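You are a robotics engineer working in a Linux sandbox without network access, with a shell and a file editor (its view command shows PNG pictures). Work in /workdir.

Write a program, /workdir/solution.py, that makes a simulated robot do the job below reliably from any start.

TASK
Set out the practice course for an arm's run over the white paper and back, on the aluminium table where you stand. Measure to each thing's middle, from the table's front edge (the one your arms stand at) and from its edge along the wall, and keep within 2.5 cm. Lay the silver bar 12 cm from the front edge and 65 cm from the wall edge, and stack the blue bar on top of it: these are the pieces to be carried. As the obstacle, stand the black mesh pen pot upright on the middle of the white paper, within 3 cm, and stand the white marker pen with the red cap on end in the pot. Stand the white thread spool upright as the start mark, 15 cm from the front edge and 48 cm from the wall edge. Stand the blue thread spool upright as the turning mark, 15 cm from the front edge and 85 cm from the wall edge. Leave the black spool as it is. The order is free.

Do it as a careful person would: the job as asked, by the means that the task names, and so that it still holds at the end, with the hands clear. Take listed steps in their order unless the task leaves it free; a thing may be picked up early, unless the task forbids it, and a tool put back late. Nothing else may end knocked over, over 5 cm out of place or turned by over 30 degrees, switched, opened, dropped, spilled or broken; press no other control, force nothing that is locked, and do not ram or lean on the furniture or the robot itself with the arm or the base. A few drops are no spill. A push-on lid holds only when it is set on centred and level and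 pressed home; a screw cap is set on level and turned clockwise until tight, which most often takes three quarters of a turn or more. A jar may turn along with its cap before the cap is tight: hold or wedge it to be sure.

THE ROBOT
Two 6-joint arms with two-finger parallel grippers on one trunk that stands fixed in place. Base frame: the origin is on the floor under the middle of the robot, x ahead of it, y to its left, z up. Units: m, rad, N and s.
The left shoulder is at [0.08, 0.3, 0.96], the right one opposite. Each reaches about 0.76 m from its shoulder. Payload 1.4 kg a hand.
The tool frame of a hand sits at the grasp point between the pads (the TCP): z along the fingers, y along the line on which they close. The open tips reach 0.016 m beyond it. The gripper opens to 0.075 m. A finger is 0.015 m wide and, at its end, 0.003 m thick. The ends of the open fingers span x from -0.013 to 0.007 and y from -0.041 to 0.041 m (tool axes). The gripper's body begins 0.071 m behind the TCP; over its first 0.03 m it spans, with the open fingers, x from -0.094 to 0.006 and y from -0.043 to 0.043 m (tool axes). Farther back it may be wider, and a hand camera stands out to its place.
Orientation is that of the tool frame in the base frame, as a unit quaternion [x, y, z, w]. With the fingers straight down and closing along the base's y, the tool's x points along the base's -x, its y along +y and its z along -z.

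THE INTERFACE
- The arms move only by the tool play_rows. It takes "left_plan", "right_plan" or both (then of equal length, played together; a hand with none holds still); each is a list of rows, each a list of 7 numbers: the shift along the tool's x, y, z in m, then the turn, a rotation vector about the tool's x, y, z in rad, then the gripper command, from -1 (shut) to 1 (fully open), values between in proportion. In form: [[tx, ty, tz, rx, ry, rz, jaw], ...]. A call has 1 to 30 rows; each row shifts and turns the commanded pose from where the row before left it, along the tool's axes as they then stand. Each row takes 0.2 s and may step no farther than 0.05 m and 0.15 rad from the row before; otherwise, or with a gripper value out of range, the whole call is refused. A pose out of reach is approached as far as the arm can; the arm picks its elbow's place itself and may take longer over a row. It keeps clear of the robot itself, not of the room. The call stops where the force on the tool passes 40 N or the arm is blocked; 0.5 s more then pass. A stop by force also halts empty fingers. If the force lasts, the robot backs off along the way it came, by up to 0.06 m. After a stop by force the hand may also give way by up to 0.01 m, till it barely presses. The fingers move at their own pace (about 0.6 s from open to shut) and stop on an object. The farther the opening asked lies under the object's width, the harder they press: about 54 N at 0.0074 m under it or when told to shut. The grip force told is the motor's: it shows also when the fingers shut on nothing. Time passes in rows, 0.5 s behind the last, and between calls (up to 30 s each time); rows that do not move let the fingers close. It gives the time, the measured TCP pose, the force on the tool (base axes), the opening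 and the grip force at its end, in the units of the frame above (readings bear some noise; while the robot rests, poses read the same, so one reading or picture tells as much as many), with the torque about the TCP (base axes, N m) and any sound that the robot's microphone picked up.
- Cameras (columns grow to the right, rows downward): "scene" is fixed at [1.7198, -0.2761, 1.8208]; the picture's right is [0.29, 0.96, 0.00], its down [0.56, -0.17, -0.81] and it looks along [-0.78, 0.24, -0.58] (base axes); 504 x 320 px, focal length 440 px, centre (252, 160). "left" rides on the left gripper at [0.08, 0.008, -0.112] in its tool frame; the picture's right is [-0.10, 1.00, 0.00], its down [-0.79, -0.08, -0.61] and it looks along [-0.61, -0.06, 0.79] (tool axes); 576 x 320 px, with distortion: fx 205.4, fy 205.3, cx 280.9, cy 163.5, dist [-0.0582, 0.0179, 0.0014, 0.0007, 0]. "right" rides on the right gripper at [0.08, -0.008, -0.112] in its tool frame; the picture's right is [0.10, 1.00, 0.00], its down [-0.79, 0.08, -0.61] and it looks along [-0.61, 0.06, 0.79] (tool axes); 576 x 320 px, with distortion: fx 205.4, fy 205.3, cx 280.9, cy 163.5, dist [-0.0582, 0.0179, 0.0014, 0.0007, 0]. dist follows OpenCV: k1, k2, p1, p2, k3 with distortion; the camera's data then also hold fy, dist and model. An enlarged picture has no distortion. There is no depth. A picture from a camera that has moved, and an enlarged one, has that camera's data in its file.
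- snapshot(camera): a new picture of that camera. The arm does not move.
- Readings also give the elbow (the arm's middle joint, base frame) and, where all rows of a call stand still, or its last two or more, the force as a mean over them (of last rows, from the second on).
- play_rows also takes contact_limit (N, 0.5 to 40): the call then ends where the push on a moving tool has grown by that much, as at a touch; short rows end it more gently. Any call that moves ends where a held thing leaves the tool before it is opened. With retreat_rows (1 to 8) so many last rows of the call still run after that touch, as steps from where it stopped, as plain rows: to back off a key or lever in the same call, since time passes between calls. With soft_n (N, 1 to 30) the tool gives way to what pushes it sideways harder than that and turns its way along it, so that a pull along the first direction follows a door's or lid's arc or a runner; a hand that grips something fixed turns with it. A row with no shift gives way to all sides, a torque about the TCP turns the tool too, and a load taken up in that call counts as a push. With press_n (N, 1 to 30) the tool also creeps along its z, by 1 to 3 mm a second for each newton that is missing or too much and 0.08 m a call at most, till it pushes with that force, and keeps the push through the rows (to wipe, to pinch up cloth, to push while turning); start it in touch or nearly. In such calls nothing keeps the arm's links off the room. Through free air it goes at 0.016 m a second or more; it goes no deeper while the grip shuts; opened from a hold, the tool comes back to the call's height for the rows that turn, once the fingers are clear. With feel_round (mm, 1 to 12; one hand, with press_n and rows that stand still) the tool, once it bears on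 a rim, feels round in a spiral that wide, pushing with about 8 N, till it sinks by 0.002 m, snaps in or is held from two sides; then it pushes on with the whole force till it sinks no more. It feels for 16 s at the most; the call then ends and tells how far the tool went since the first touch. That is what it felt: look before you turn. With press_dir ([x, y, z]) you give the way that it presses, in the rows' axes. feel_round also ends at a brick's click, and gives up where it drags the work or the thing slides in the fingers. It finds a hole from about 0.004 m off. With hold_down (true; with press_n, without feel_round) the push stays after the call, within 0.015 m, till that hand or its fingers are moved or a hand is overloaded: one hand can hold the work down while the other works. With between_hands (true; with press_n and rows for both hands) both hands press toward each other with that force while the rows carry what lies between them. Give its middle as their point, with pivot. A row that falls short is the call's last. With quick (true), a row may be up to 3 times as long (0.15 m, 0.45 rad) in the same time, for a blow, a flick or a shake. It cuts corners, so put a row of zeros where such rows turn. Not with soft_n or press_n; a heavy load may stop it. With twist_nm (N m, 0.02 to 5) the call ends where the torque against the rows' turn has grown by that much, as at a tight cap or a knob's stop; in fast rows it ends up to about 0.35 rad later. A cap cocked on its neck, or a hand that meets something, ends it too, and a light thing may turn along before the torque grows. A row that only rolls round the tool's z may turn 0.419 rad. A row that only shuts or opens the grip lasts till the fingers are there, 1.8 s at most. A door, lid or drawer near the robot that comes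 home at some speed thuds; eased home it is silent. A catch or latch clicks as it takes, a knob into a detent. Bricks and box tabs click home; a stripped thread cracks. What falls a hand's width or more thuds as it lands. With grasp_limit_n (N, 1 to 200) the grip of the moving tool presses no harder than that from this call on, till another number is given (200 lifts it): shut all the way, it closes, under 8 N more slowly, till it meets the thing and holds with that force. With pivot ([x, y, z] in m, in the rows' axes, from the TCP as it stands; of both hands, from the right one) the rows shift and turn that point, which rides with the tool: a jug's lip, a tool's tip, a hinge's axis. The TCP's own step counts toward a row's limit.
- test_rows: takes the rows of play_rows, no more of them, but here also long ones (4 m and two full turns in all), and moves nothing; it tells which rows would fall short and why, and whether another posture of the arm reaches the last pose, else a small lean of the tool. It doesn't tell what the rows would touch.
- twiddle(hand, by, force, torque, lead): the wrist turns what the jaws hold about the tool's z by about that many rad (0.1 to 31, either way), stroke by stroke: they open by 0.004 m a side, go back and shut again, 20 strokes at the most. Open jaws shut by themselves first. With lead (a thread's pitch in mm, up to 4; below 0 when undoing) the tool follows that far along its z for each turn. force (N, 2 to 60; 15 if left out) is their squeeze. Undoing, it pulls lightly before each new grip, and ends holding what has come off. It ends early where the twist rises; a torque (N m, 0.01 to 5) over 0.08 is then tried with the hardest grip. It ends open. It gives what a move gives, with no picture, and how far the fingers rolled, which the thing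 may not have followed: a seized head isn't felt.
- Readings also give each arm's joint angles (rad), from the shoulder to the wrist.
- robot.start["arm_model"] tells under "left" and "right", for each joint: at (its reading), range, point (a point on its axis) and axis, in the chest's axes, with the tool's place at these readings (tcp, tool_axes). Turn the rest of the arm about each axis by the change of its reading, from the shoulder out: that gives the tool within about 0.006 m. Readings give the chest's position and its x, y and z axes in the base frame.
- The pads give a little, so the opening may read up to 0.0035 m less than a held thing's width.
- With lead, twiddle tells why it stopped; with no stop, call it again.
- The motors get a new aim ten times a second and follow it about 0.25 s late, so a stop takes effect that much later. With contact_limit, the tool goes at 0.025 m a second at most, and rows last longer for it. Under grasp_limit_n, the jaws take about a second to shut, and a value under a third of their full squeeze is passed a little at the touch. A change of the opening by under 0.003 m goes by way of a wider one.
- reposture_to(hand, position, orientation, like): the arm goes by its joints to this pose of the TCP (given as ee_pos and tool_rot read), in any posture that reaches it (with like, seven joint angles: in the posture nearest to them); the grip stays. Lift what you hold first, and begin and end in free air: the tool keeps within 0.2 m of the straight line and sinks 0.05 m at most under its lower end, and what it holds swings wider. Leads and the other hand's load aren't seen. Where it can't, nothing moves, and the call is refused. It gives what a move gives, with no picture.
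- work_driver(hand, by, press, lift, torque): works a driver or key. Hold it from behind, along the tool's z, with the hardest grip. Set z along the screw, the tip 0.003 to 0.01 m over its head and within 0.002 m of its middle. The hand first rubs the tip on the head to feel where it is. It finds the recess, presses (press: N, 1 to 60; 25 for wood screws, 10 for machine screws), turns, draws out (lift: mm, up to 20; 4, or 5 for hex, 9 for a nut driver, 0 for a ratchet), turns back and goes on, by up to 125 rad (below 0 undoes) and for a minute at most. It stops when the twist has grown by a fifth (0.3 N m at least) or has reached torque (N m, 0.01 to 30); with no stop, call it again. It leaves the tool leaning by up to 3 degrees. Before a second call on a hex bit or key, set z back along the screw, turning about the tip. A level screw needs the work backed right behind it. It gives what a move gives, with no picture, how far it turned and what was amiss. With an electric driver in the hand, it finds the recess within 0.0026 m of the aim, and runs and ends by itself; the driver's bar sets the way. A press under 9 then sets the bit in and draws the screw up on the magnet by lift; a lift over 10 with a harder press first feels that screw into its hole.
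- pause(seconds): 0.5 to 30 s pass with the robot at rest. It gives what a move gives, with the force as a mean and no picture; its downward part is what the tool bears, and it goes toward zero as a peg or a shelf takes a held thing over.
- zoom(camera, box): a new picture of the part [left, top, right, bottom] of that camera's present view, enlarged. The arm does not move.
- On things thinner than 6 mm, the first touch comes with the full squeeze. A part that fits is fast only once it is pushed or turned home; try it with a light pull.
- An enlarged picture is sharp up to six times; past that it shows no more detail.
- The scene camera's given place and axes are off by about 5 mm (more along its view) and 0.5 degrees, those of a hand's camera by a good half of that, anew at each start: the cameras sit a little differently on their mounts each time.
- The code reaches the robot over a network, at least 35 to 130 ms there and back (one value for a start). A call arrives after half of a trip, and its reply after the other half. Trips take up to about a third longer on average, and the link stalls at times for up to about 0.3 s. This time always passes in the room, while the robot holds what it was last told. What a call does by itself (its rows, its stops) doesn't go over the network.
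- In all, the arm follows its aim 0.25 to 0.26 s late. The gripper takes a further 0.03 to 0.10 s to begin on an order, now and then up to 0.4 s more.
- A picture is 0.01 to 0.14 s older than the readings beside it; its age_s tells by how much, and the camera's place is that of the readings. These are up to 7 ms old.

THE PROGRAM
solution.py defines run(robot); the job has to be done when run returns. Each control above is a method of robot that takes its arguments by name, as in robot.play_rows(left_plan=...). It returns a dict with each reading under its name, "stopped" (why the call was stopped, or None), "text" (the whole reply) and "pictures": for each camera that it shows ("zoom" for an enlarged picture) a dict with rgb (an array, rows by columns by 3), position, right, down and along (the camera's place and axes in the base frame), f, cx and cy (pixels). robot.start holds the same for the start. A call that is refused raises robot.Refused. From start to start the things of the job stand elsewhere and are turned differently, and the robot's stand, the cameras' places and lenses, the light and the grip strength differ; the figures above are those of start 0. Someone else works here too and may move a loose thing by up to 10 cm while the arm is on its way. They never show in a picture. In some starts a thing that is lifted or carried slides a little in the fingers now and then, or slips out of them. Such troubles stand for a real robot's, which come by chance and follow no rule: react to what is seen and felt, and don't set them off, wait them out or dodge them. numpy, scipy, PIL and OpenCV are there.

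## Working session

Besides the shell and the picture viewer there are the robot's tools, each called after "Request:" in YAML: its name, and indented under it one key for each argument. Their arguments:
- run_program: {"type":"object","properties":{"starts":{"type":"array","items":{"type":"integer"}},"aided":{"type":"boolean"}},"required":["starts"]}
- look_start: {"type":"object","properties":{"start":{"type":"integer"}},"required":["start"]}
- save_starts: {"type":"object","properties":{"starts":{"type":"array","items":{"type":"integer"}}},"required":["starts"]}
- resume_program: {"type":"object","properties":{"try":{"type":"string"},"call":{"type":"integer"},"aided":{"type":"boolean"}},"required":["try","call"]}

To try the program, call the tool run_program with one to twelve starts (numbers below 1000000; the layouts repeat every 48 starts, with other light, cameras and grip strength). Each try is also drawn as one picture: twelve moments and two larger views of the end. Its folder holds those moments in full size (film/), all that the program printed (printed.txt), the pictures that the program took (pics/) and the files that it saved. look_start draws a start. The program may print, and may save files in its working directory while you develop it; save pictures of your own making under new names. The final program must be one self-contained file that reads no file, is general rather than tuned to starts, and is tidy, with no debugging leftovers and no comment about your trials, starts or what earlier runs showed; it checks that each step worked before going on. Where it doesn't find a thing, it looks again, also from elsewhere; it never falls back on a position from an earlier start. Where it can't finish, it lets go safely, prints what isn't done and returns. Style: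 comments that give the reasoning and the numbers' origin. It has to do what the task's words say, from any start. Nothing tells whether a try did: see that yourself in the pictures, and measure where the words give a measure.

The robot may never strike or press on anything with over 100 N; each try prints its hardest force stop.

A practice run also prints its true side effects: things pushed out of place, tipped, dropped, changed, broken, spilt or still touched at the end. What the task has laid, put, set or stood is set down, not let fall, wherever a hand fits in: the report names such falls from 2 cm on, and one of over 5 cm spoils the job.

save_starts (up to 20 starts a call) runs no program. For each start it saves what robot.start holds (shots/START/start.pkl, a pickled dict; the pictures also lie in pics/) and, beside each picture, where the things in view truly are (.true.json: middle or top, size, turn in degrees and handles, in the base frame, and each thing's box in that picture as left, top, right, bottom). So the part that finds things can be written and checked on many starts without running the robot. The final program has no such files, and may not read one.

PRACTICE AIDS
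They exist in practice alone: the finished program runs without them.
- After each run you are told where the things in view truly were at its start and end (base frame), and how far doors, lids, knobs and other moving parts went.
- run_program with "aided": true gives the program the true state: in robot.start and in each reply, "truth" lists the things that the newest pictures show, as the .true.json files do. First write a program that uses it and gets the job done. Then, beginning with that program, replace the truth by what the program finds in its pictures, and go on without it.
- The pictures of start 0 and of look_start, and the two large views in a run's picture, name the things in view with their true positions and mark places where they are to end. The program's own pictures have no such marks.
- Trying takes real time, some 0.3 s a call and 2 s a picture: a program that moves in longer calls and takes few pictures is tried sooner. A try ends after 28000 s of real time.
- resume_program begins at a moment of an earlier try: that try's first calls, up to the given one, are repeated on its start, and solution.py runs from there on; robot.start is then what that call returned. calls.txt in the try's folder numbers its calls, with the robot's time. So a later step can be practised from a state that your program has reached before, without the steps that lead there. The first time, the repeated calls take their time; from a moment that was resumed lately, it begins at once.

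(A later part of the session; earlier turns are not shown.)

```bash
cd /workdir && cat src/p2_vision.py
```

```text
# ---------------------------------------------------------------------------- pictures

# The step across an outline that counts as a full match, for each colour cue.
FULL_CONTRAST = {"red": 0.2, "blue": 0.15, "dark": 0.35, "paper": 0.12, "any": 0.12}

# Convex pieces of the gripper, in tool axes, measured in enlarged scene pictures.  A finger is a
# three-cornered plate; its corners are (x, thickness outward from its inner face, z).
FINGER = np.array([(x, y * thick, z) for x, z, thick in (
    (0.0076, 0.016, 0.003), (-0.005, 0.016, 0.003), (-0.047, -0.035, 0.013),
    (0.0076, -0.071, 0.029), (-0.094, -0.05, 0.029), (-0.094, -0.071, 0.029)) for y in (0, 1)])
PALM = grid((-0.094, 0.008), (-0.05, 0.05), (-0.11, -0.058))


def fingers(opening):
    return [(FINGER + [0, opening / 2, 0]) * [1, side, 1] for side in (-1, 1)]


def arm_pieces(arm, readings):
    """Convex pieces that enclose an arm and its hand."""
    tcp, axes = arm.true(*arm.read(readings))
    joints = arm.links(arm.inverse(tcp, axes)[0])
    hand = fingers(readings[arm.side + "_grip_width"]) + [
        PALM, grid((-0.08, 0), (-0.035, 0.035), (-0.2, -0.1)), grid((0, 0.1), (-0.02, 0.02), (-0.135, -0.105))]
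    return ([piece @ axes.T + tcp for piece in hand]
            + [np.vstack([cuboid(0.07, 0.07, 0.07) + end for end in link]) for link in zip(joints, joints[1:])])


def sample(image, pixels):
    """Interpolated values of an image at an array of (column, row) pairs."""
    flat = pixels.reshape(-1, 2).astype(np.float32)
    padded = np.resize(flat, (len(flat) // 1024 + 1, 1024, 2))    # remap wants a 2-D block
    values = cv2.remap(image, padded, None, cv2.INTER_LINEAR, borderMode=cv2.BORDER_REPLICATE)
    return values.reshape(-1, *image.shape[2:])[:len(flat)].reshape(
        pixels.shape[:-1] + image.shape[2:])


def outline(corners, eye, count):
    """Evenly spaced points on a convex solid's outline as seen from eye, with its tangents."""
    rays = corners - eye
    ahead = unit(rays.mean(0))
    across = unit(np.cross(ahead, np.eye(3)[np.abs(ahead).argmin()]))
    flat = rays @ np.stack([across, np.cross(ahead, across)], 1) / (rays @ ahead)[:, None]
    hull = cv2.convexHull(flat.astype(np.float32), returnPoints=False)[:, 0]
    hull = np.r_[hull, hull[0]]
    walked = np.r_[0, np.cumsum(np.linalg.norm(np.diff(flat[hull], axis=0), axis=1))]
    stops = (np.arange(count) + 0.5) / count * walked[-1]
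    side = np.searchsorted(walked, stops) - 1
    share = (stops - walked[side]) / (walked[side + 1] - walked[side])
    along = corners[hull[side + 1]] - corners[hull[side]]
    return corners[hull[side]] + share[:, None] * along, unit(along)


class View:
    """A picture with its camera.  place and axes are the best known; given holds the told ones."""

    def __init__(self, picture):
        self.rgb = np.asarray(picture["rgb"], np.float32)
        self.size = np.array(self.rgb.shape[1::-1])
        axes = np.stack([picture["right"], picture["down"], picture["along"]], 1)
        self.given = np.array(picture["position"], float), Rotation.from_matrix(axes).as_matrix()
        self.place, self.axes = self.given
        self.focal = np.array([picture["f"], picture.get("fy", picture["f"])])
        self.middle = np.array([picture["cx"], picture["cy"]])
        self.distortion = picture.get("dist")
        self.blind = np.zeros(self.rgb.shape[:2], np.uint8)
        self.cues = {}

    def cue(self, name, blur=0.7):
        """A map of how red, blue, dark or paper-like the picture is.

        All are ratios, so that exposure drops out, and only their steps are used, so that a
        colour cast drops out too.  12 grey levels are added to calm the grain in the dark.
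        """
        if (name, blur) not in self.cues and blur > 0.7:
            self.cues[name, blur] = cv2.GaussianBlur(self.cue(name), (0, 0), blur)
        elif (name, blur) not in self.cues:
            image = cv2.GaussianBlur(self.rgb, (0, 0), 0.7) + 12
            red, green, blue = image.transpose(2, 0, 1)
            if name == "red":       # orange and yellow have far more green than blue
                values = np.maximum(red - green - np.abs(green - blue), 0) / (red + green)
            elif name == "blue":
                values = np.maximum((blue - red) / (blue + red), -0.05)
            elif name == "dark":
                values = -np.log(red + green + blue)
            elif name == "paper":   # lighter than the table, and bluer even than its glare
                values = 2 * np.log(blue / green) + 0.5 * np.log(green)
            else:
                values = np.log(image) / np.sqrt(3, dtype=np.float32)
            self.cues[name, blur] = values
        return self.cues[name, blur]

    def contrast(self, name, inside, outside, blur=0.7):
        """The step of a cue from pixels inside an outline to pixels outside; 1 is a full match."""
        step = sample(self.cue(name, blur), inside) - sample(self.cue(name, blur), outside)
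        return (np.linalg.norm(step, axis=-1) if name == "any" else step) / FULL_CONTRAST[name]

    def match(self, name, pixels, normals, hidden, blur):
        """How well outlines, one to a row, lie on steps of a cue: about 1 where they do."""
        step = self.contrast(name, pixels - 1.6 * blur * normals, pixels + 1.6 * blur * normals, blur)
        return np.where(self.clear(pixels, hidden), np.tanh(step) + 0.1 * step.clip(0, 4), 0.2).mean(1)

    def pixels(self, points, place=None, axes=None):
        if place is None:
            place, axes = self.place, self.axes
        local = (points - place) @ axes
        flat = local[..., :2] / np.maximum(local[..., 2:], 1e-3)
        if self.distortion is not None:     # OpenCV's model, held steady outside the picture
            k1, k2, p1, p2, k3 = self.distortion
            x, y = flat[..., 0], flat[..., 1]
            r2 = np.minimum(x * x + y * y, 4)
            gain = 1 + r2 * (k1 + r2 * (k2 + r2 * k3))
            flat = np.stack([x * gain + 2 * p1 * x * y + p2 * (r2 + 2 * x * x),
                             y * gain + p1 * (r2 + 2 * y * y) + 2 * p2 * x * y], -1)
        return flat * self.focal + self.middle

    def in_front(self, points):
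        return ((points - self.place) @ self.axes[:, 2]).min() > 0.015

    def clear(self, pixels, hidden):
        """Whether pixels lie in the picture and are not marked in hidden."""
        return ((pixels > 1) & (pixels < self.size - 2)).all(-1) & (sample(hidden, pixels) == 0)

    def cover(self, mask, corners, grow):
        """Mark a convex solid in mask, with grow pixels to spare."""
        if self.in_front(corners):
            hull = cv2.convexHull(np.clip(self.pixels(corners), -3000, 3000).astype(np.float32))
            hull = np.round(hull).astype(np.int32)
            cv2.fillConvexPoly(mask, hull, 1)
            cv2.polylines(mask, [hull], True, 1, 2 * grow + 1)

    def hidden_by(self, others, behind=None):
        """Mask of the pixels that are blind or show other things (those before behind, if given)."""
        mask = self.blind.copy()
        for other in others:
            nearer = behind is None or behind.name == "paper" or (
                np.linalg.norm(other.centre - self.place) < np.linalg.norm(behind.centre - self.place))
            if nearer and other.name != "paper":
                self.cover(mask, other.corners(), 1)
        return mask

    def traced(self, corners, count):
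        """Points on a solid's outline, their pixels and the outward normals there."""
        points, tangents = outline(corners, self.place, count)
        pixels = self.pixels(points)
        normals = unit(self.pixels(points + 1e-4 * tangents) - pixels)[:, ::-1] * [1, -1]
        normals *= np.sign(((pixels - pixels.mean(0)) * normals).sum())
        return points, pixels, normals


class HandView(View):
    """A hand camera's picture, with the readings that it was taken at."""

    def __init__(self, picture, arm, reply):
        super().__init__(picture)
        self.arm = arm
        self.tcp, tool = arm.read(reply)
        self.angles = arm.inverse(self.tcp, tool)[0]
        self.mounted = tool.T @ (self.place - self.tcp), tool.T @ self.axes
        # The mount is up to 3 mm off, which is 6 pixels at the fingers.
        for piece in fingers(reply[arm.side + "_grip_width"]) + [PALM]:
            self.cover(self.blind, piece @ tool.T + self.tcp, 6)
        self.place, self.axes = self.camera(arm.offsets, arm.mount)

    def camera(self, offsets, mount):
        tcp, tool = self.arm.forward(self.angles + offsets)
        return (tcp + tool @ (self.mounted[0] + mount[3:]),
                tool @ rotation(mount[:3]) @ self.mounted[1])


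def tiles(view):
    """Boxes of the scene picture that cover the workplace, enlarged to about 1.4 mm a pixel."""
    points = grid(np.arange(0.25, 0.92, 0.03), np.arange(-0.52, 0.86, 0.03), (TABLE_Z, TABLE_Z + 0.12))
    pixels = view.pixels(points)
    pixels = pixels[view.clear(pixels, view.blind)]
    depth = np.mean((points - view.place) @ view.axes[:, 2])
    size = view.size / min(6, depth / view.focal[0] / 0.0014)
    low, high, overlap = pixels.min(0), pixels.max(0), 0.12 * size
    counts = np.ceil((high - low - overlap) / (size - overlap)).astype(int)
    corners = grid(*map(np.linspace, low, high - size, counts)).clip(0, view.size - size)
    return [np.r_[corner, corner + size].tolist() for corner in corners
            if (abs(pixels - corner - size / 2) < (size - overlap) / 2).all(1).any()]


def stitch(pictures):
    """One picture from equally enlarged ones.  Their exposures differ, so the seams are faded."""
    middles = np.array([[p["cx"], p["cy"]] for p in pictures])
    middle = middles.max(0)
    height, width = pictures[0]["rgb"].shape[:2]
    size = tuple(np.ceil(middle - middles.min(0) + [width, height]).astype(int))
    rows, columns = np.ogrid[:height, :width]
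    fade = (np.minimum(rows + 1, height - rows).clip(0, 30)
            * np.minimum(columns + 1, width - columns).clip(0, 30))[..., None]
    total = 0
    for picture, own in zip(pictures, middles):
        scale = pictures[0]["f"] / picture["f"]
        weighed = np.dstack([picture["rgb"] * fade, fade]).astype(np.float32)
        total = total + cv2.warpAffine(weighed, np.c_[scale * np.eye(2), middle - scale * own], size)
    view = View({**pictures[0], "cx": middle[0], "cy": middle[1],
                 "rgb": total[..., :3] / np.maximum(total[..., 3:], 1e-3)})
    view.blind = cv2.dilate((total[..., 3] < 0.5).astype(np.uint8), np.ones((13, 13), np.uint8))
    return view


# ---------------------------------------------------------------------------- finding things

@dataclass
class Edges:
    """Edges found for a thing's outline: its points (own axes), and pixels and normals seen."""
    points: np.ndarray
    pixels: np.ndarray
    normals: np.ndarray
    support: float      # share of the visible outline that has an edge right at it
    visible: float      # share of the outline that is in view

    def misfit(self, view, thing, place=None, axes=None):
        """How many pixels each edge lies off the outline."""
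        points = self.points @ thing.axes.T + thing.centre
        return ((view.pixels(points, place, axes) - self.pixels) * self.normals).sum(1)


def find_edges(view, thing, hidden, reach):
    """Seek the thing's edges across its expected outline, up to reach pixels either way."""
    found, supports, visibles = [(np.zeros((0, 3)), np.zeros((0, 2)), np.zeros((0, 2)))], [], []
    for cue, corners, count in thing.parts():
        if not view.in_front(corners):
            visibles.append(0.0)
            continue
        points, pixels, normals = view.traced(corners, count)
        # A camera's error changes an outline's size by up to 3 %, which counts on large ones.
        slack = 0.015 * np.ptp(pixels, axis=0).clip(0, 200).mean()
        steps = np.arange(-reach - slack, reach + slack, 0.5)
        across = normals[:, None]
        line = pixels[:, None] + steps[:, None] * across
        strength = view.contrast(cue, line - across, line + across)
        best = (strength.clip(0, 3) * np.exp(-0.5 * (steps / steps[0]) ** 2)).argmax(1)
        best = best.clip(1, len(steps) - 2)
        rows = np.arange(count)
        for _ in range(2):      # the nearness weight must not pull the edge off its crest
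            best += np.sign(strength[rows, best + 1] - strength[rows, best - 1]).astype(int) * (
                np.maximum(strength[rows, best + 1], strength[rows, best - 1]) > strength[rows, best])
            best = best.clip(1, len(steps) - 2)
        before, peak, after = (strength[rows, best + i] for i in (-1, 0, 1))
        offset = steps[best] + (0.25 * (after - before)
                                / np.maximum(2 * peak - before - after, 1e-6)).clip(-0.5, 0.5)
        edge = pixels + offset[:, None] * normals
        visible = view.clear(pixels, hidden) & view.clear(edge + normals, hidden)
        good = visible & (peak > 0.3) & (peak >= np.maximum(before, after))
        found.append(((points[good] - thing.centre) @ thing.axes, edge[good], normals[good]))
        visibles.append(visible.mean())
        supports.append((good & (np.abs(offset) < 1.5 + slack)).mean())
    return Edges(*map(np.vstack, zip(*found)), sum(supports) / max(sum(visibles), 1e-6),
                 float(np.mean(visibles)))


def refine(view, thing, hidden, reach=9):
    """Slide and turn a thing on the table till its outline lies on the picture's edges."""
    for pixels in (reach, 0.7 * reach, 4, 3):
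        edges = find_edges(view, thing, hidden, pixels)
        if len(edges.points) < 10:
            break
        # The weak pull on the step holds whatever the picture leaves free, like a spool's yaw.
        fit = least_squares(
            lambda step: np.r_[edges.misfit(view, thing.shifted(step)), step / [0.02, 0.02, 0.3]],
            np.zeros(3), loss="cauchy", f_scale=max(0.8, pixels / 4), x_scale=[0.01, 0.01, 0.2])
        thing = thing.shifted(fit.x)
    return thing, find_edges(view, thing, hidden, 3)


def search(view, name, hidden, area):
    """Try a thing at all places that area admits, in all its rests; give the best few."""
    shape = SHAPES[name]
    spacing, blur, turn_step = (0.008, 4, 4 * DEG) if name == "paper" else (0.004, 1.5, 7.5 * DEG)
    places = grid(np.arange(0.2, 0.95, spacing), np.arange(-0.6, 0.8, spacing), [TABLE_Z])
    places = places[area(places)]
    places = places[view.clear(view.pixels(places), view.blind * 0) & ((places - view.place) @ view.axes[:, 2] > 0.05)]
    if len(places) == 0:
        return []
    # Skip the places where the thing's first part would not stand out from its surroundings.
    cue, spot = shape.parts[0][:2]
    width = np.sort(np.ptp(spot, axis=0))[1] * view.focal[0] / np.linalg.norm(
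        places.mean(0) - view.place)
    lively = view.cue(cue, round(width / 5, 1)) - view.cue(cue, round(width, 1))
    lively = (lively > 0.25 * FULL_CONTRAST[cue]).astype(np.uint8) * (view.blind == 0)
    # An outline changes little while the thing stays within a cell of 0.2 m.
    cells = np.floor(places / 0.2).astype(int) @ [1, 100, 0]
    shifts, tried = places * [1, 1, 0], []
    for lean in shape.rests:
        for yaw in np.arange(0, shape.period, turn_step) if lean or name == "paper" else [0.0]:
            parts = resting(name, (0, 0), yaw, lean).parts()
            likely = view.clear(view.pixels(shifts + parts[0][1].mean(0)), 1 - lively)
            for cell in np.unique(cells[likely]):
                batch = shifts[likely & (cells == cell)]
                score = 0
                for cue, corners, count in parts:
                    points, _, normals = view.traced(corners + batch.mean(0), count // 2)
                    pixels = view.pixels(points + (batch - batch.mean(0))[:, None])
                    score = score + view.match(cue, pixels, normals, hidden, blur)
                tried.append((score.max(), resting(name, batch[score.argmax()], yaw, lean)))
    picks = []
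    for _, thing in sorted(tried, key=lambda pair: -pair[0]):
        if len(picks) < 8 and not any(
                pick.lean == thing.lean and pick.away(thing) < 0.01
                and abs(wrap(pick.yaw - thing.yaw)) < 0.2 for pick in picks):
            picks.append(thing)
    return picks


def trust(edges):
    """How well a fit is borne out, from 0 to 1; a thing that is mostly hidden is trusted less."""
    return edges.support * min(1.0, edges.visible / 0.5)


def locate(view, name, others, expected, area):
    """Find a thing where it is expected, or else in area, if one is given.  None if it is not seen."""
    def fitted(thing):
        thing, edges = refine(view, thing, view.hidden_by(others, thing))
        # Seen from one side only, a half-hidden standing thing can pass for a toppled one.
        return trust(edges) - 0.1 * (thing.lean != thing.shape.rests[0]), thing

    worth, best = fitted(expected) if expected and expected.lean in expected.shape.rests else (0, None)
    if worth >= 0.7 or not area:
        return best if worth >= 0.7 else None
    for guess in search(view, name, view.hidden_by(others), area):
        rival, thing = fitted(guess)
        # Two things cannot share a place: a like outline there is the other thing's.
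        taken = any(thing.away(other) < 0.7 * (thing.shape.radius + other.shape.radius)
                    for other in others if "paper" not in (name, other.name))
        if rival > worth + 0.02 and not taken:
            worth, best = rival, thing
    return best if worth >= 0.58 else None


def marker_in_pot(view, pot):
    """The marker as it leans on the pot's rim, known by its cap, or None."""
    tried = []
    for yaw, lean, aside in grid(np.arange(0, 360, 10) * DEG, np.arange(5, 36, 6) * DEG, (-0.012, 0, 0.012)):
        marker = Thing("marker", pot.centre, yaw, lean)
        inside = np.sqrt((pot.shape.radius - 0.011) ** 2 - aside ** 2)
        at_rim = pot.centre + turn(2, yaw) @ [inside, aside, pot.shape.length / 2]
        over_middle = 0.092 / np.cos(lean) - marker.shape.length / 2    # the pot is 92 mm deep for it
        marker = replace(marker, centre=at_rim - over_middle * marker.axes[:, 2])
        cue, cap, count = marker.parts()[0]
        if view.in_front(cap):
            _, pixels, normals = view.traced(cap, count)
            tried.append((view.match(cue, pixels[None], normals, view.blind, 1.0)[0], marker))
    score, marker = max(tried, key=lambda pair: pair[0], default=(0, None))
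    return marker if score > 0.6 else None
```

```bash
cd /workdir && cat src/p3_calib.py src/p4_plan.py
```

```text
# ---------------------------------------------------------------------------- calibration

MID_REACH = np.array([0.0, 0.6, 1.5, 1.0, np.pi / 2, 0.0])


def slide_edges(view, thing, hidden, reach):
    """Like find_edges for a camera that is far off: slide the outline over the picture whole."""
    if not view.in_front(thing.corners()):
        return None
    traces = [(cue, *view.traced(corners, count // 2)) for cue, corners, count in thing.parts()]
    shifts = grid(*[np.arange(-reach, reach + 1, 2.0)] * 2)
    scores = np.mean([view.match(cue, pixels + shifts[:, None], normals, hidden, 1.5)
                      for cue, _, pixels, normals in traces], 0)
    points, pixels, normals = (np.vstack([trace[i] for trace in traces]) for i in (1, 2, 3))
    pixels = pixels + shifts[scores.argmax()]
    return Edges((points - thing.centre) @ thing.axes, pixels, normals, scores.max(),
                 view.clear(pixels, hidden).mean())


def adjust(scene, hands, arms, things, sightings, tolerance):
    """Fit the scene camera, the arms' errors and the things' places to all sightings at once.

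    A sighting is (view, name, edges).  Edges that stay more than about tolerance pixels off
    lose their say, so that a wrong match or a thing that has been moved does no harm.
    """
    names = list(things)
    seen = {view: [(names.index(name), edges) for other, name, edges in sightings if other is view]
            for view in [scene] + hands}
    # The expected errors, from the robot's description: the scene camera 0.5 degrees and 5 mm
    # (more along its view), the joints some degrees, the hand cameras half the scene's errors.
    spread = np.r_[[0.5 * DEG] * 3, 0.006, 0.006, 0.012,
                   ([2.5 * DEG] * 6 + [0.3 * DEG] * 3 + [0.003] * 3) * 2, [0.05, 0.05, 0.2] * len(names)]

    def unpack(scaled):
        values = scaled * spread
        place, axes = scene.given
        cameras = {scene: (place + axes @ values[3:6], axes @ rotation(values[:3]))}
        errors = dict(zip(arms, values[6:30].reshape(2, 2, 6)))
        cameras.update({view: view.camera(*errors[view.arm]) for view in hands})
        return cameras, errors, [things[name].shifted(step)
                                 for name, step in zip(names, values[30:].reshape(-1, 3))]

    def residuals(scaled):
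        cameras, errors, moved = unpack(scaled)
        frames = [(thing.axes.T, thing.centre) for thing in moved]
        misfits = []
        for view, found in seen.items():
            if found:
                points = np.vstack([edges.points @ frames[i][0] + frames[i][1] for i, edges in found])
                off = view.pixels(points, *cameras[view]) - np.vstack([e.pixels for _, e in found])
                misfits.append((off * np.vstack([e.normals for _, e in found])).sum(1))
        misfit = np.concatenate(misfits) / tolerance
        # Neighbouring edges share their errors, so each counts for less than one.
        # The joints' errors largely cancel at the fingertips, which are only millimetres off.
        tips = [arm.forward(MID_REACH + errors[arm][0])[0] - arm.forward(MID_REACH)[0] for arm in arms]
        return np.r_[0.3 * np.sign(misfit) * np.sqrt(np.log1p(misfit ** 2)),
                     np.ravel(tips) / 0.006, scaled]

    place, axes = scene.given
    start = np.r_[Rotation.from_matrix(axes.T @ scene.axes).as_rotvec(), (scene.place - place) @ axes,
                  np.ravel([(arm.offsets, arm.mount) for arm in arms]), np.zeros(3 * len(names))]
    cameras, errors, moved = unpack(least_squares(residuals, start / spread, max_nfev=12).x)
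    for view, (place, axes) in cameras.items():
        view.place, view.axes = place, axes
    for arm in arms:
        arm.offsets, arm.mount = errors[arm]
    return dict(zip(names, moved))


def calibrate(scene, hands, arms, things):
    """Bring all pictures to agree, from coarse to fine.  Gives the things and the sightings."""
    # At first a thing may show 50 pixels off: 5 degrees of the hand and 35 mm of the map.
    for reach, tolerance in ((50, 12), (20, 5), (6, 2), (3, 1.2)):
        sightings = []
        for view in [scene] + hands:
            for name, thing in things.items():
                hidden = view.hidden_by([other for other in things.values() if other is not thing], thing)
                if reach < 10 or view is scene:
                    edges = find_edges(view, thing, hidden, min(reach, 4))
                    good = edges.support > 0.5 and edges.visible > 0.25
                else:
                    edges = slide_edges(view, thing, view.blind, reach)
                    good = edges and edges.support > 0.7 and edges.visible > 0.6
                if good:
                    sightings.append((view, name, edges))
        things = adjust(scene, hands, arms, things, sightings, tolerance)
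    return things, sightings


def edge_profile(view, hidden, table, across, offsets, span):
    """How strong a step the picture shows along lines parallel to an edge of the table.

    across is 0 for the front edge and 1 for the wall edge; the lines lie offsets inside it and
    run over span.  Steps are averaged over 20 mm with their sign, to calm the grain, and are
    capped, so that a short bright thing counts for less than a long faint edge.
    """
    along = np.arange(*span, 0.02)[:, None] + np.arange(0, 0.02, 0.004)
    sides = []
    for shift in (-0.003, 0.003):
        pair = [offsets[:, None, None] + shift, along]
        sides.append(view.pixels(table.point(pair[across], pair[1 - across])))
    clear = (view.clear(sides[0], hidden) & view.clear(sides[1], hidden)).all(-1)
    step = (sample(view.cue("any"), sides[0]) - sample(view.cue("any"), sides[1])).mean(2)
    strength = np.linalg.norm(step, axis=-1).clip(0, 0.12)
    return (strength * clear).sum(1) / np.maximum(clear.sum(1), 5)


def first_crest(offsets, profile):
    """The innermost edge in a profile that runs outward: the table top itself is plain."""
    risen = np.flatnonzero(profile > max(0.025, 0.45 * profile.max()))
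    if len(risen) == 0 or risen[0] == 0:
        return None
    crest = np.s_[risen[0]:risen[0] + 10]
    return np.average(offsets[crest], weights=(profile[crest] / profile[crest].max()) ** 4)


def find_table(corner_view, scene, things):
    """The table's front and wall edges, or None if the corner is not to be seen.

    The left hand's camera looks at the corner from the same side every time and finds both
    edges safely.  The scene camera, which shares its errors with the map, then sharpens them.
    """
    table = Table(np.array([0.34, 0.72, TABLE_Z]), 0.0)    # the middle of the range searched
    for view, reach, spans in ((corner_view, 0.15, [(0.1, 0.4), (0.04, 0.24)]),
                               (scene, 0.022, [(0.05, 1.1), (0.02, 0.24)])):
        offsets = np.arange(reach, -reach, -0.001)
        for across, span in enumerate(spans):
            hidden = view.hidden_by(things.values())
            if view is scene:
                for box in feeder_corners(table):
                    view.cover(hidden, box, 0)
            turns = np.arange(-2, 2.1, 0.1) * DEG if view is scene and across == 0 else [0.0]
            turned = [replace(table, yaw=table.yaw + angle) for angle in turns]
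            profiles = [edge_profile(view, hidden, each, across, offsets, span) for each in turned]
            best = np.argmax([np.sum(profile ** 4) for profile in profiles])
            offset = first_crest(offsets, profiles[best])
            if offset is not None:
                table = replace(turned[best], corner=turned[best].point(*np.eye(2)[across] * offset))
            elif view is corner_view:
                return None
    # The wall's shadow makes its edge seem about 3 mm nearer than it is.
    return replace(table, corner=table.point(0, -0.003))


# ---------------------------------------------------------------------------- planning

# Far things come first: when the hand reaches out, its camera hangs low behind it.
ORDER = ["silver bar", "blue bar", "white spool", "pot", "blue spool", "marker"]
BASES = {"blue bar": "silver bar", "marker": "pot"}     # what goes on or into what

MARGIN = 0.01       # least room round hand and load: the calibration is good to about 4 mm
LIFT = 0.028        # loads travel this low, so that one that slips out has not far to fall
BACK = 0.075        # the hand comes and goes from this far off, its fingertips clear of the thing
POT_FLOOR = 0.003
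SWING = np.array([1, 1, 1, 0.15, 0.15])     # a turn of 1 rad moves the hand's far parts by 0.15 m


def opening_for(thing):
    """Wide enough to forgive an error; on the pot's rim narrow, as the wall curves away."""
    return {"pot": 0.034, "marker": 0.05}.get(thing.name, OPENING)


def hand_spheres(opening):
    """The hand as spheres (x, y, z, radius) in tool axes; the fingers' edges are points."""
    edges = [np.linspace(finger[2 * first + face], finger[2 * last + face], count)
             for finger in fingers(opening) for face in (0, 1)
             for first, last, count in ((0, 3, 10), (1, 2, 7), (2, 4, 4), (0, 5, 6))]
    return np.vstack([
        np.pad(np.vstack(edges), ((0, 0), (0, 1))),
        grid((-0.074, -0.044, -0.012), (-0.03, 0, 0.03), [-0.08], [0.02]),     # palm
        grid([-0.044], [0], (-0.12, -0.16, -0.2), [0.04]),                     # motor and wrist
        grid((0.0, 0.02, 0.04, 0.06), [0], [-0.12], [0.01]),                   # camera's stalk
        grid([0.088], (-0.008, 0.008), [-0.121], [0.014])])                    # camera


def spheres_at(poses, spheres):
    """Centres of tool-borne spheres at poses; their last-but-one axis runs over the spheres."""
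    return poses[..., None, :3] + spheres[:, :3] @ np.swapaxes(tool_axes(poses), -1, -2)


def surface(thing):
    """Points all over a thing, for finding what it would touch."""
    shape = thing.shape
    radius = shape.radius * (1.3 if "bar" in thing.name else 1)     # out to a bar's edges
    rings = [(radius, z) for z in np.linspace(-0.5, 0.5, 8) * shape.length]
    return lathe(*rings, count=12) @ thing.axes.T + thing.centre


def room(table, things, points, radii=0.0):
    """The least distance of each set of spheres from the things, the wall, desk and feeder."""
    measures = table.measure(points)
    gaps = np.minimum(measures[..., 1], TABLE_WIDTH + 0.02 - measures[..., 1])
    for near, far, least, most, height in FEEDER:
        beyond = np.maximum([near, least, 0] - measures, measures - [far, most, height])
        gaps = np.minimum(gaps, np.linalg.norm(beyond.clip(0), axis=-1))
    for thing in things:
        gaps = np.minimum(gaps, thing.distance(points))
    return (gaps - radii).min(-1)


def raised(poses, height):
    return poses + np.multiply.outer(height, [0, 0, 1, 0, 0])


def backed(poses, distance=BACK):
    """Drawn back halfway between straight up and along the fingers, which costs no reach."""
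    lean = poses[..., 4:] / 2
    way = np.cos(lean) * UP - np.sin(lean) * heading(poses[..., 3])
    return poses + distance * np.concatenate([way, np.zeros_like(way[..., :2])], -1)


def between(first, last):
    """Poses along the straight way, about 12 mm apart."""
    return np.linspace(first, last, int(np.linalg.norm((last - first) * SWING) / 0.012) + 2)


def route(arm, table, things, first, last, spheres, loaded):
    """The cheapest clear way from one pose to another, as poses after the first, or None.

    Ways lead over stations strewn round the two poses.  The cheapest chain of them is checked
    stretch by stretch, and blocked stretches are struck out, till a whole chain is clear.
    A loaded hand stays over the table, and rather goes round a thing than over it.
    """
    def gaps(poses):
        points = spheres_at(poses, spheres)
        floor = (points[..., 2] - spheres[:, 3]).min(-1) - TABLE_Z
        clear = np.minimum(room(table, things, points, spheres[:, 3]), floor + 0.005)
        if loaded:
            clear = np.minimum(clear, table.measure(poses[:, :3])[:, 0] - 0.04)
        return np.where(arm.slack(poses) > 0, clear, -0.05)

    ends = np.array([first, last])
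    at_ends = gaps(ends)

    def from_ends(poses):
        return np.linalg.norm((poses[..., None, :] - ends) * SWING, axis=-1)

    def spare(poses):
        """A moving hand trails its aim, so it gets more room than it has at rest at the ends."""
        wanted = np.min(at_ends - 0.003 + 0.15 * from_ends(poses), 1).clip(None, 2.2 * MARGIN)
        return gaps(poses) - wanted

    dice = np.random.default_rng(0)
    shares = dice.uniform(-0.2, 1.2, (600, 1)).clip(0, 1)
    strewn = first + shares * (last - first) + dice.normal(size=(600, 5)) * [0.05, 0.05, 0, 0.2, 0]
    strewn = raised(strewn, dice.choice([0, 0.025, 0.05, 0.075, 0.1, 0.13], 600))
    strewn[:, 4] = first[4] + (last[4] - first[4]) * dice.uniform(-0.3, 1.3, 600).clip(0, 1)
    stations = np.vstack([ends, strewn[spare(strewn) >= 0][:150]])
    heights = (stations[:, 2] - ends[:, 2].min())[:, None]
    stretches = (stations - stations[:, None]) * SWING
    lengths = np.linalg.norm(stretches, axis=-1) + 1e-9
    costs = 0.03 + lengths * (1 + 6 * loaded * (heights + heights.T))
    checked = set()
    for _ in range(300):
        before = dijkstra(costs, indices=0, return_predecessors=True)[1]
        if before[1] < 0:
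            break
        chain = [1]
        while chain[0] != 0:
            chain.insert(0, before[chain[0]])
        for stretch in (pair for pair in zip(chain, chain[1:]) if pair not in checked):
            poses = between(*stations[list(stretch)])
            left = spare(poses)
            if left.min() < 0:
                # Stretches that pass close by the tightest spot are struck out along with it.
                worst = poses[left.argmin()]
                to_worst = ((worst - stations) * SWING)[:, None]
                share = ((to_worst * stretches).sum(-1) / lengths ** 2).clip(0, 1)
                passing = np.linalg.norm(to_worst - share[..., None] * stretches, axis=-1)
                costs[passing < min(0.008 - left.min() / 2, from_ends(worst).min() / 3)] = 0
                costs[stretch] = 0      # to dijkstra, no link
                break
            checked.add(stretch)
        else:
            return stations[chain[1:]]
    return None


@dataclass
class Move:
    """One pick and place.  grasp and place are tool poses; way leads from above one to the other."""
    arm: Arm
    thing: Thing
    target: Thing
    grasp: np.ndarray
    place: np.ndarray
    load: np.ndarray        # the held thing, as spheres in tool axes
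    way: np.ndarray = None

    @property
    def above(self):
        return raised(self.place, lift_for(self.target))

    def sweep(self):
        """The room that hand and load take up at the two ends, as centres and radii."""
        hand = hand_spheres(opening_for(self.thing))
        poses = np.array([backed(pose, share * BACK) for pose in (self.grasp, self.place)
                          for share in (0, 0.5, 1)])
< truncated lines 301-322 >
... __init__(self, arm, thing, askew):
        shape, pot = thing.shape, thing.name == "pot"
        # The pot is wider than the hand opens, so its wall is pinched at one side of the rim.
        sides = (-0.039, 0.039) if pot else (0.0,)
        if pot:
            alongs, best = (0.039, 0.043, 0.047), 0.039
        elif "spool" in thing.name:     # above the middle, so that it hangs true
            alongs, best = (0.002, 0.012, 0.022), 0.012
        else:
            alongs, best = np.linspace(-1, 1, 9) * (shape.length / 2 - 0.014), 0.0
        if thing.lying:
            # A bar that lies crosswise far out is gripped askew and swings round as the fingers shut.
            skews = np.arange(-45, 46, 15) * DEG if askew and "bar" in thing.name else (0.0,)
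            ahead, skew, tilt, along, side, tips = grid(
                (1, -1), skews, np.arange(-35, 66, 5) * DEG, alongs, sides,
                (0.004, 0.01) if "bar" in thing.name else (0.002,)).T
            yaw = wrap(thing.yaw + skew + np.pi * (ahead < 0))
            # The fingertips reach as low as they may: tips is their height over the table.
            lowest = (FINGER @ np.swapaxes(turn(1, -tilt) @ FINGERS_DOWN, 1, 2))[..., 2].min(1)
            rise = (tips - lowest - shape.radius).clip(0)
            middle = -np.c_[ahead * along, side, rise]
            tcp = thing.centre + np.outer(along, heading(thing.yaw)) + np.outer(rise, UP)
            cost = 2 * abs(skew) + 60 * tips
        else:
            aside, tilt, along, side = grid(np.arange(-90, 91, 10) * DEG,
                                            np.arange(0, 81, 5) * DEG, alongs, sides).T
            yaw, ahead = arm.bearing(thing.centre) + aside, np.zeros_like(tilt)
            middle = -np.c_[ahead, side, along]
            tcp = thing.centre + np.outer(along, UP)
            cost = 0.5 * tilt ** 2
        poses = np.c_[tcp + side[:, None] * heading(yaw + np.pi / 2), yaw, tilt]
        cost = cost + strain(arm, poses, LIFT) + 25 * abs(along - best)
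        keep = np.isfinite(cost)
        self.poses, self.cost, self.ahead = poses[keep], cost[keep], ahead[keep]
        self.middle = (middle[:, None] @ turn(1, -tilt) @ FINGERS_DOWN)[keep, 0]
        self.crowding = np.full(keep.sum(), np.nan)     # worked out when first needed

    def places(self, arm, target):
        """Tool poses that bring the thing to target, with the grasp and the cost of each."""
        index, shape = np.arange(len(self.poses)), target.shape
        if target.lying:
            index, flip = grid(index, (0, 1) if "bar" in target.name else (0,)).T
            yaw = wrap(target.yaw + np.pi * ((self.ahead[index] < 0) + flip))
            tilt, lean, middle = self.poses[index, 4], 0.0, target.centre
        else:
            # A lying thing is stood up by tilting the tool.  It may be set down leaning a little,
            # which adds reach: spool and pot right themselves, and the marker comes to lean anyway.
            leans = {"marker": (0, 10, 20), "pot": (0, -4, -8, -12)}.get(
                target.name, (0, -8, 8) if self.ahead.any() else (0,))
            index, aside, lean = grid(index, np.arange(-90, 91, 15) * DEG, np.array(leans) * DEG).T
            index = index.astype(int)
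            yaw = arm.bearing(target.centre) + aside
            tilt = self.poses[index, 4] + self.ahead[index] * np.pi / 2 - lean
            out = 0.0 if target.name == "marker" else shape.length / 2 * np.sin(lean)
            rise = shape.radius * abs(np.sin(lean)) - shape.length / 2 * (1 - np.cos(lean))
            middle = target.centre + np.reshape(out, (-1, 1)) * heading(yaw) + np.outer(rise, UP)
        poses = np.c_[np.zeros((len(index), 3)), yaw, tilt]
        poses[:, :3] = middle - (tool_axes(poses) @ self.middle[index, :, None])[..., 0]
        cost = self.cost[index] + 3 * abs(lean) + strain(arm, poses, lift_for(target))
        if target.name == "marker" and not target.lying:
            cost[self.ahead[index] < 0] = np.inf        # it is to stand cap up
        keep = np.flatnonzero(np.isfinite(cost))
        return index[keep], poses[keep], cost[keep]


def strain(arm, poses, lift):
    """The cost of poses for the arm: infinite if it cannot get there, above there and back."""
    slack = np.min([arm.slack(each) for each in (poses, raised(poses, lift), backed(poses))], 0)
    aside = poses[:, 3] - arm.bearing(poses)
    return np.where(slack > 0.03, 4 * (0.3 - slack).clip(0) + 0.3 * aside ** 2, np.inf)


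def crowding(table, others, thing, poses):
    """The cost of poses for the open hand round a thing: infinite if it would touch anything."""
    hand = hand_spheres(opening_for(thing))
    points = spheres_at(np.array([backed(poses, share * BACK) for share in (0, 0.25, 0.6, 1)]), hand)
    gap = room(table, others, points, hand[:, 3])
    # The fingers are meant to come close to the thing and the table; the rest of the hand is not.
    own = np.minimum(thing.distance(points) + 0.006 * (hand[:, 3] == 0),
                     points[..., 2] - TABLE_Z + np.where(hand[:, 3] == 0, 0.0085, 0.003))
    gap, own = gap.min(0), (own - hand[:, 3]).min((0, 2))
    return np.where(np.minimum(gap, own) >= MARGIN, 60 * (0.03 - gap).clip(0), np.inf)


class Planner:
    """Chooses the next move from a map of the table."""

    def __init__(self, arms, table, things):
        self.arms, self.table, self.things = arms, table, things
        self.made_way_for = None    # this thing goes first, before the other is put back

    def others(self, *left_out):
        return [thing for name, thing in self.things.items() if name not in ("paper", *left_out)]

    def goal(self, name):
        """Where a thing is to end, once all else is in place."""
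        if name in ("pot", "marker"):
            pot = resting("pot", self.things["paper"].centre, 0.0, STANDING)
            if name == "pot":
                return pot
            marker = resting(name, (self.things["pot"] if self.done("pot") else pot).centre, 0.0, STANDING)
            return replace(marker, centre=marker.centre + POT_FLOOR * UP)
        if name == "blue bar":
            below = self.things["silver bar"] if self.done("silver bar") else self.goal("silver bar")
            return Thing(name, below.centre + 2 * below.shape.radius * UP, below.yaw, LYING)
        return resting(name, self.table.point(*MARKS[name]), self.table.yaw, SHAPES[name].rests[0])

    def goals(self, name):
        """The goal, then some that are as good and may be easier to reach."""
        goal = self.goal(name)
        if name == "silver bar":
            return [goal.shifted([0, 0, angle * DEG]) for angle in (0, -20, 20, -45, 45)]
        if name in ("pot", "marker"):
            return [goal] + [goal.shifted([*(-0.01 * heading(arm.bearing(goal.centre))[:2]), 0])
                             for arm in self.arms]
        return [goal]

    def done(self, name):
        """Whether a thing is in place.  The bounds leave 10 mm of the task's for the map's error."""
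        if name not in self.things:
            return False
        thing, goal = self.things[name], self.goal(name)
        if name == "marker":
            return self.done("pot") and not thing.lying
        if name == "blue bar":      # on top, with its middle well inside the lower bar's face
            off = abs((thing.centre - goal.centre) @ goal.axes)
            return self.done("silver bar") and (off < [0.005, 0.008, 0.015]).all()
        return thing.lean == goal.lean and thing.away(goal) < (0.02 if name == "pot" else 0.015)

    def ready(self, name):
        """Whether the thing is known and what it goes on or into is in place."""
        return name in self.things and (name not in BASES or self.done(BASES[name]))

    def moves(self, thing, targets, others, askew=False):
        """Moves whose two ends are clear, for one target after another, the cheapest first."""
        choices = {arm: Grasps(arm, thing, askew) for arm in self.arms}
        for target in targets:
            found = []
            for arm, grasps in choices.items():
                index, poses, cost = grasps.places(arm, target)
                new = np.unique(index[np.isnan(grasps.crowding[index])])
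                if len(new):
                    grasps.crowding[new] = crowding(self.table, others, thing, grasps.poses[new])
                cost = cost + grasps.crowding[index]
                order = np.argsort(cost)[:np.isfinite(cost).sum()]
                for batch in np.split(order, [150, 600]):
                    total = cost[batch] + crowding(self.table, others, target, poses[batch])
                    if np.isfinite(total).any():
                        found += [(total[i], self.move(arm, thing, target, grasps, index[batch[i]],
                                                       poses[batch[i]]))
                                  for i in np.argsort(total)[:min(3, np.isfinite(total).sum())]]
                        break
            for _, move in sorted(found, key=lambda pair: pair[0]):
                lowered = spheres_at(between(move.above, move.place), move.load)
                if room(self.table, self.beside(move, others), lowered).min() > 0.6 * MARGIN:
                    yield move

    @staticmethod
    def move(arm, thing, target, grasps, index, place):
        grasp = grasps.poses[index]
        held = replace(thing, centre=grasp[:3] + tool_axes(grasp) @ grasps.middle[index], yaw=grasp[3])
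        load = np.pad((surface(held) - grasp[:3]) @ tool_axes(grasp), ((0, 0), (0, 1)))
        return Move(arm, thing, target, grasp, place, load)

    @staticmethod
    def beside(move, others):
        """The things that the load must not touch: not the bar under it, nor a marker in it."""
        def partner(other):
            if other.name == "marker":
                return not other.lying
            return move.thing.name == "blue bar" and other.name == "silver bar" and any(
                end.centre[2] > other.centre[2] + 0.02 for end in (move.thing, move.target))
        return [other for other in others if not partner(other)]

    def routed(self, moves, others):
        """The first of the moves for which there is also a way from one end to the other."""
        for move in islice(moves, 6):
            spheres = np.vstack([hand_spheres(2 * move.thing.shape.radius * (move.thing.name != "pot")),
                                 move.load])
            passed = [other for other in others if other.lying or other.name != "marker"]
            move.way = route(move.arm, self.table, passed, raised(move.grasp, LIFT), move.above,
                             spheres, loaded=True)
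            if move.way is not None:
                return move
        return None

    def finish(self, thing, others, wanted=None):
        """A move of the thing to its goal, unless it would stand in the way of the wanted move."""
        if not self.ready(thing.name):
            return None
        goals = [goal for goal in self.goals(thing.name) if not wanted or wanted.gap(goal) > 2 * MARGIN]
        return self.routed(self.moves(thing, goals, others), others)

    def spots(self, thing, taken, wanted):
        """Free places for a thing; those handy for an arm and little out of its way come first."""
        goal, spots = self.goal(thing.name), []
        yaws = np.arange(-180, 180, 22.5) * DEG if thing.lying else [0.0]
        for front, wall, yaw in grid(np.arange(0.06, 0.34, 0.03), np.arange(0.15, 1.1, 0.03), yaws):
            spot = resting(thing.name, self.table.point(front, wall), yaw, thing.lean)
            # A lying thing is handiest 0.4 m out and pointing away; a standing one has more leeway.
            handy = min(abs(np.linalg.norm((spot.centre - arm.foot)[:2]) - 0.4)
                        + 0.04 * thing.lying * abs(wrap(yaw - arm.bearing(spot.centre)))
                        for arm in self.arms) * (1 if thing.lying else 0.3)
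            spots.append((handy + 0.25 * (spot.away(thing) + spot.away(goal)), spot))
        for _, spot in sorted(spots, key=lambda pair: pair[0]):
            points = surface(spot)
            if (self.table.measure(points)[:, 0].min() > 0.035 and room(self.table, taken, points) > 0.04
                    and self.things["paper"].away(spot) > 0.17
                    and (not wanted or wanted.gap(spot) > 3 * MARGIN)):
                yield spot

    def park(self, thing, others, wanted=None):
        """A move to a free place from which the thing can be taken to its goal when its turn comes."""
        earlier = [self.goal(name) for name in ORDER[:ORDER.index(thing.name)]]
        then = earlier + [other for other in others if other.name not in ORDER]
        spots, last = self.spots(thing, others + earlier, wanted), None
        for move in islice(self.moves(thing, spots, others, askew=True), 200):
            if move.target is not last:
                last = move.target
                leads_on = any(self.moves(last, self.goals(thing.name), then))
            if leads_on and self.routed([move], others):
                return move
        return None

    def advance(self, name):
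        """A move that gets the thing on: to its goal, to a better place, or another out of its way.

        What is in the way shows by planning without it.  Things in their place are moved last.
        """
        thing, others = self.things[name], self.others(name)
        loose = [other for other in others if other.name in ORDER
                 and (other.lying or other.name != "marker")
                 and other.name != BASES.get(name)]
        astray = [other for other in loose if not self.done(other.name)]
        placed = [other for other in loose if other not in astray]
        for choices in ([[]] + [[other] for other in astray] + [astray],
                        [[other] for other in placed] + [loose]):
            for plan in (self.finish, self.park):
                for ignored in choices:
                    wanted = plan(thing, [other for other in others if other not in ignored])
                    if wanted and not ignored:
                        return wanted
                    for other in ignored:
                        if wanted and wanted.gap(other) < 2 * MARGIN:
                            rest = self.others(other.name)
                            aside = self.finish(other, rest, wanted) or self.park(other, rest, wanted)
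                            if aside:
                                return aside
        return None

    def next_move(self, names):
        """The next move for the first of the named things that can be got on, or None."""
        for name in sorted(names, key=lambda name: name != self.made_way_for):
            if self.ready(name) and not self.done(name):
                move = self.advance(name)
                if move:
                    self.made_way_for = name if move.thing.name != name else None
                    return move
        return None
```

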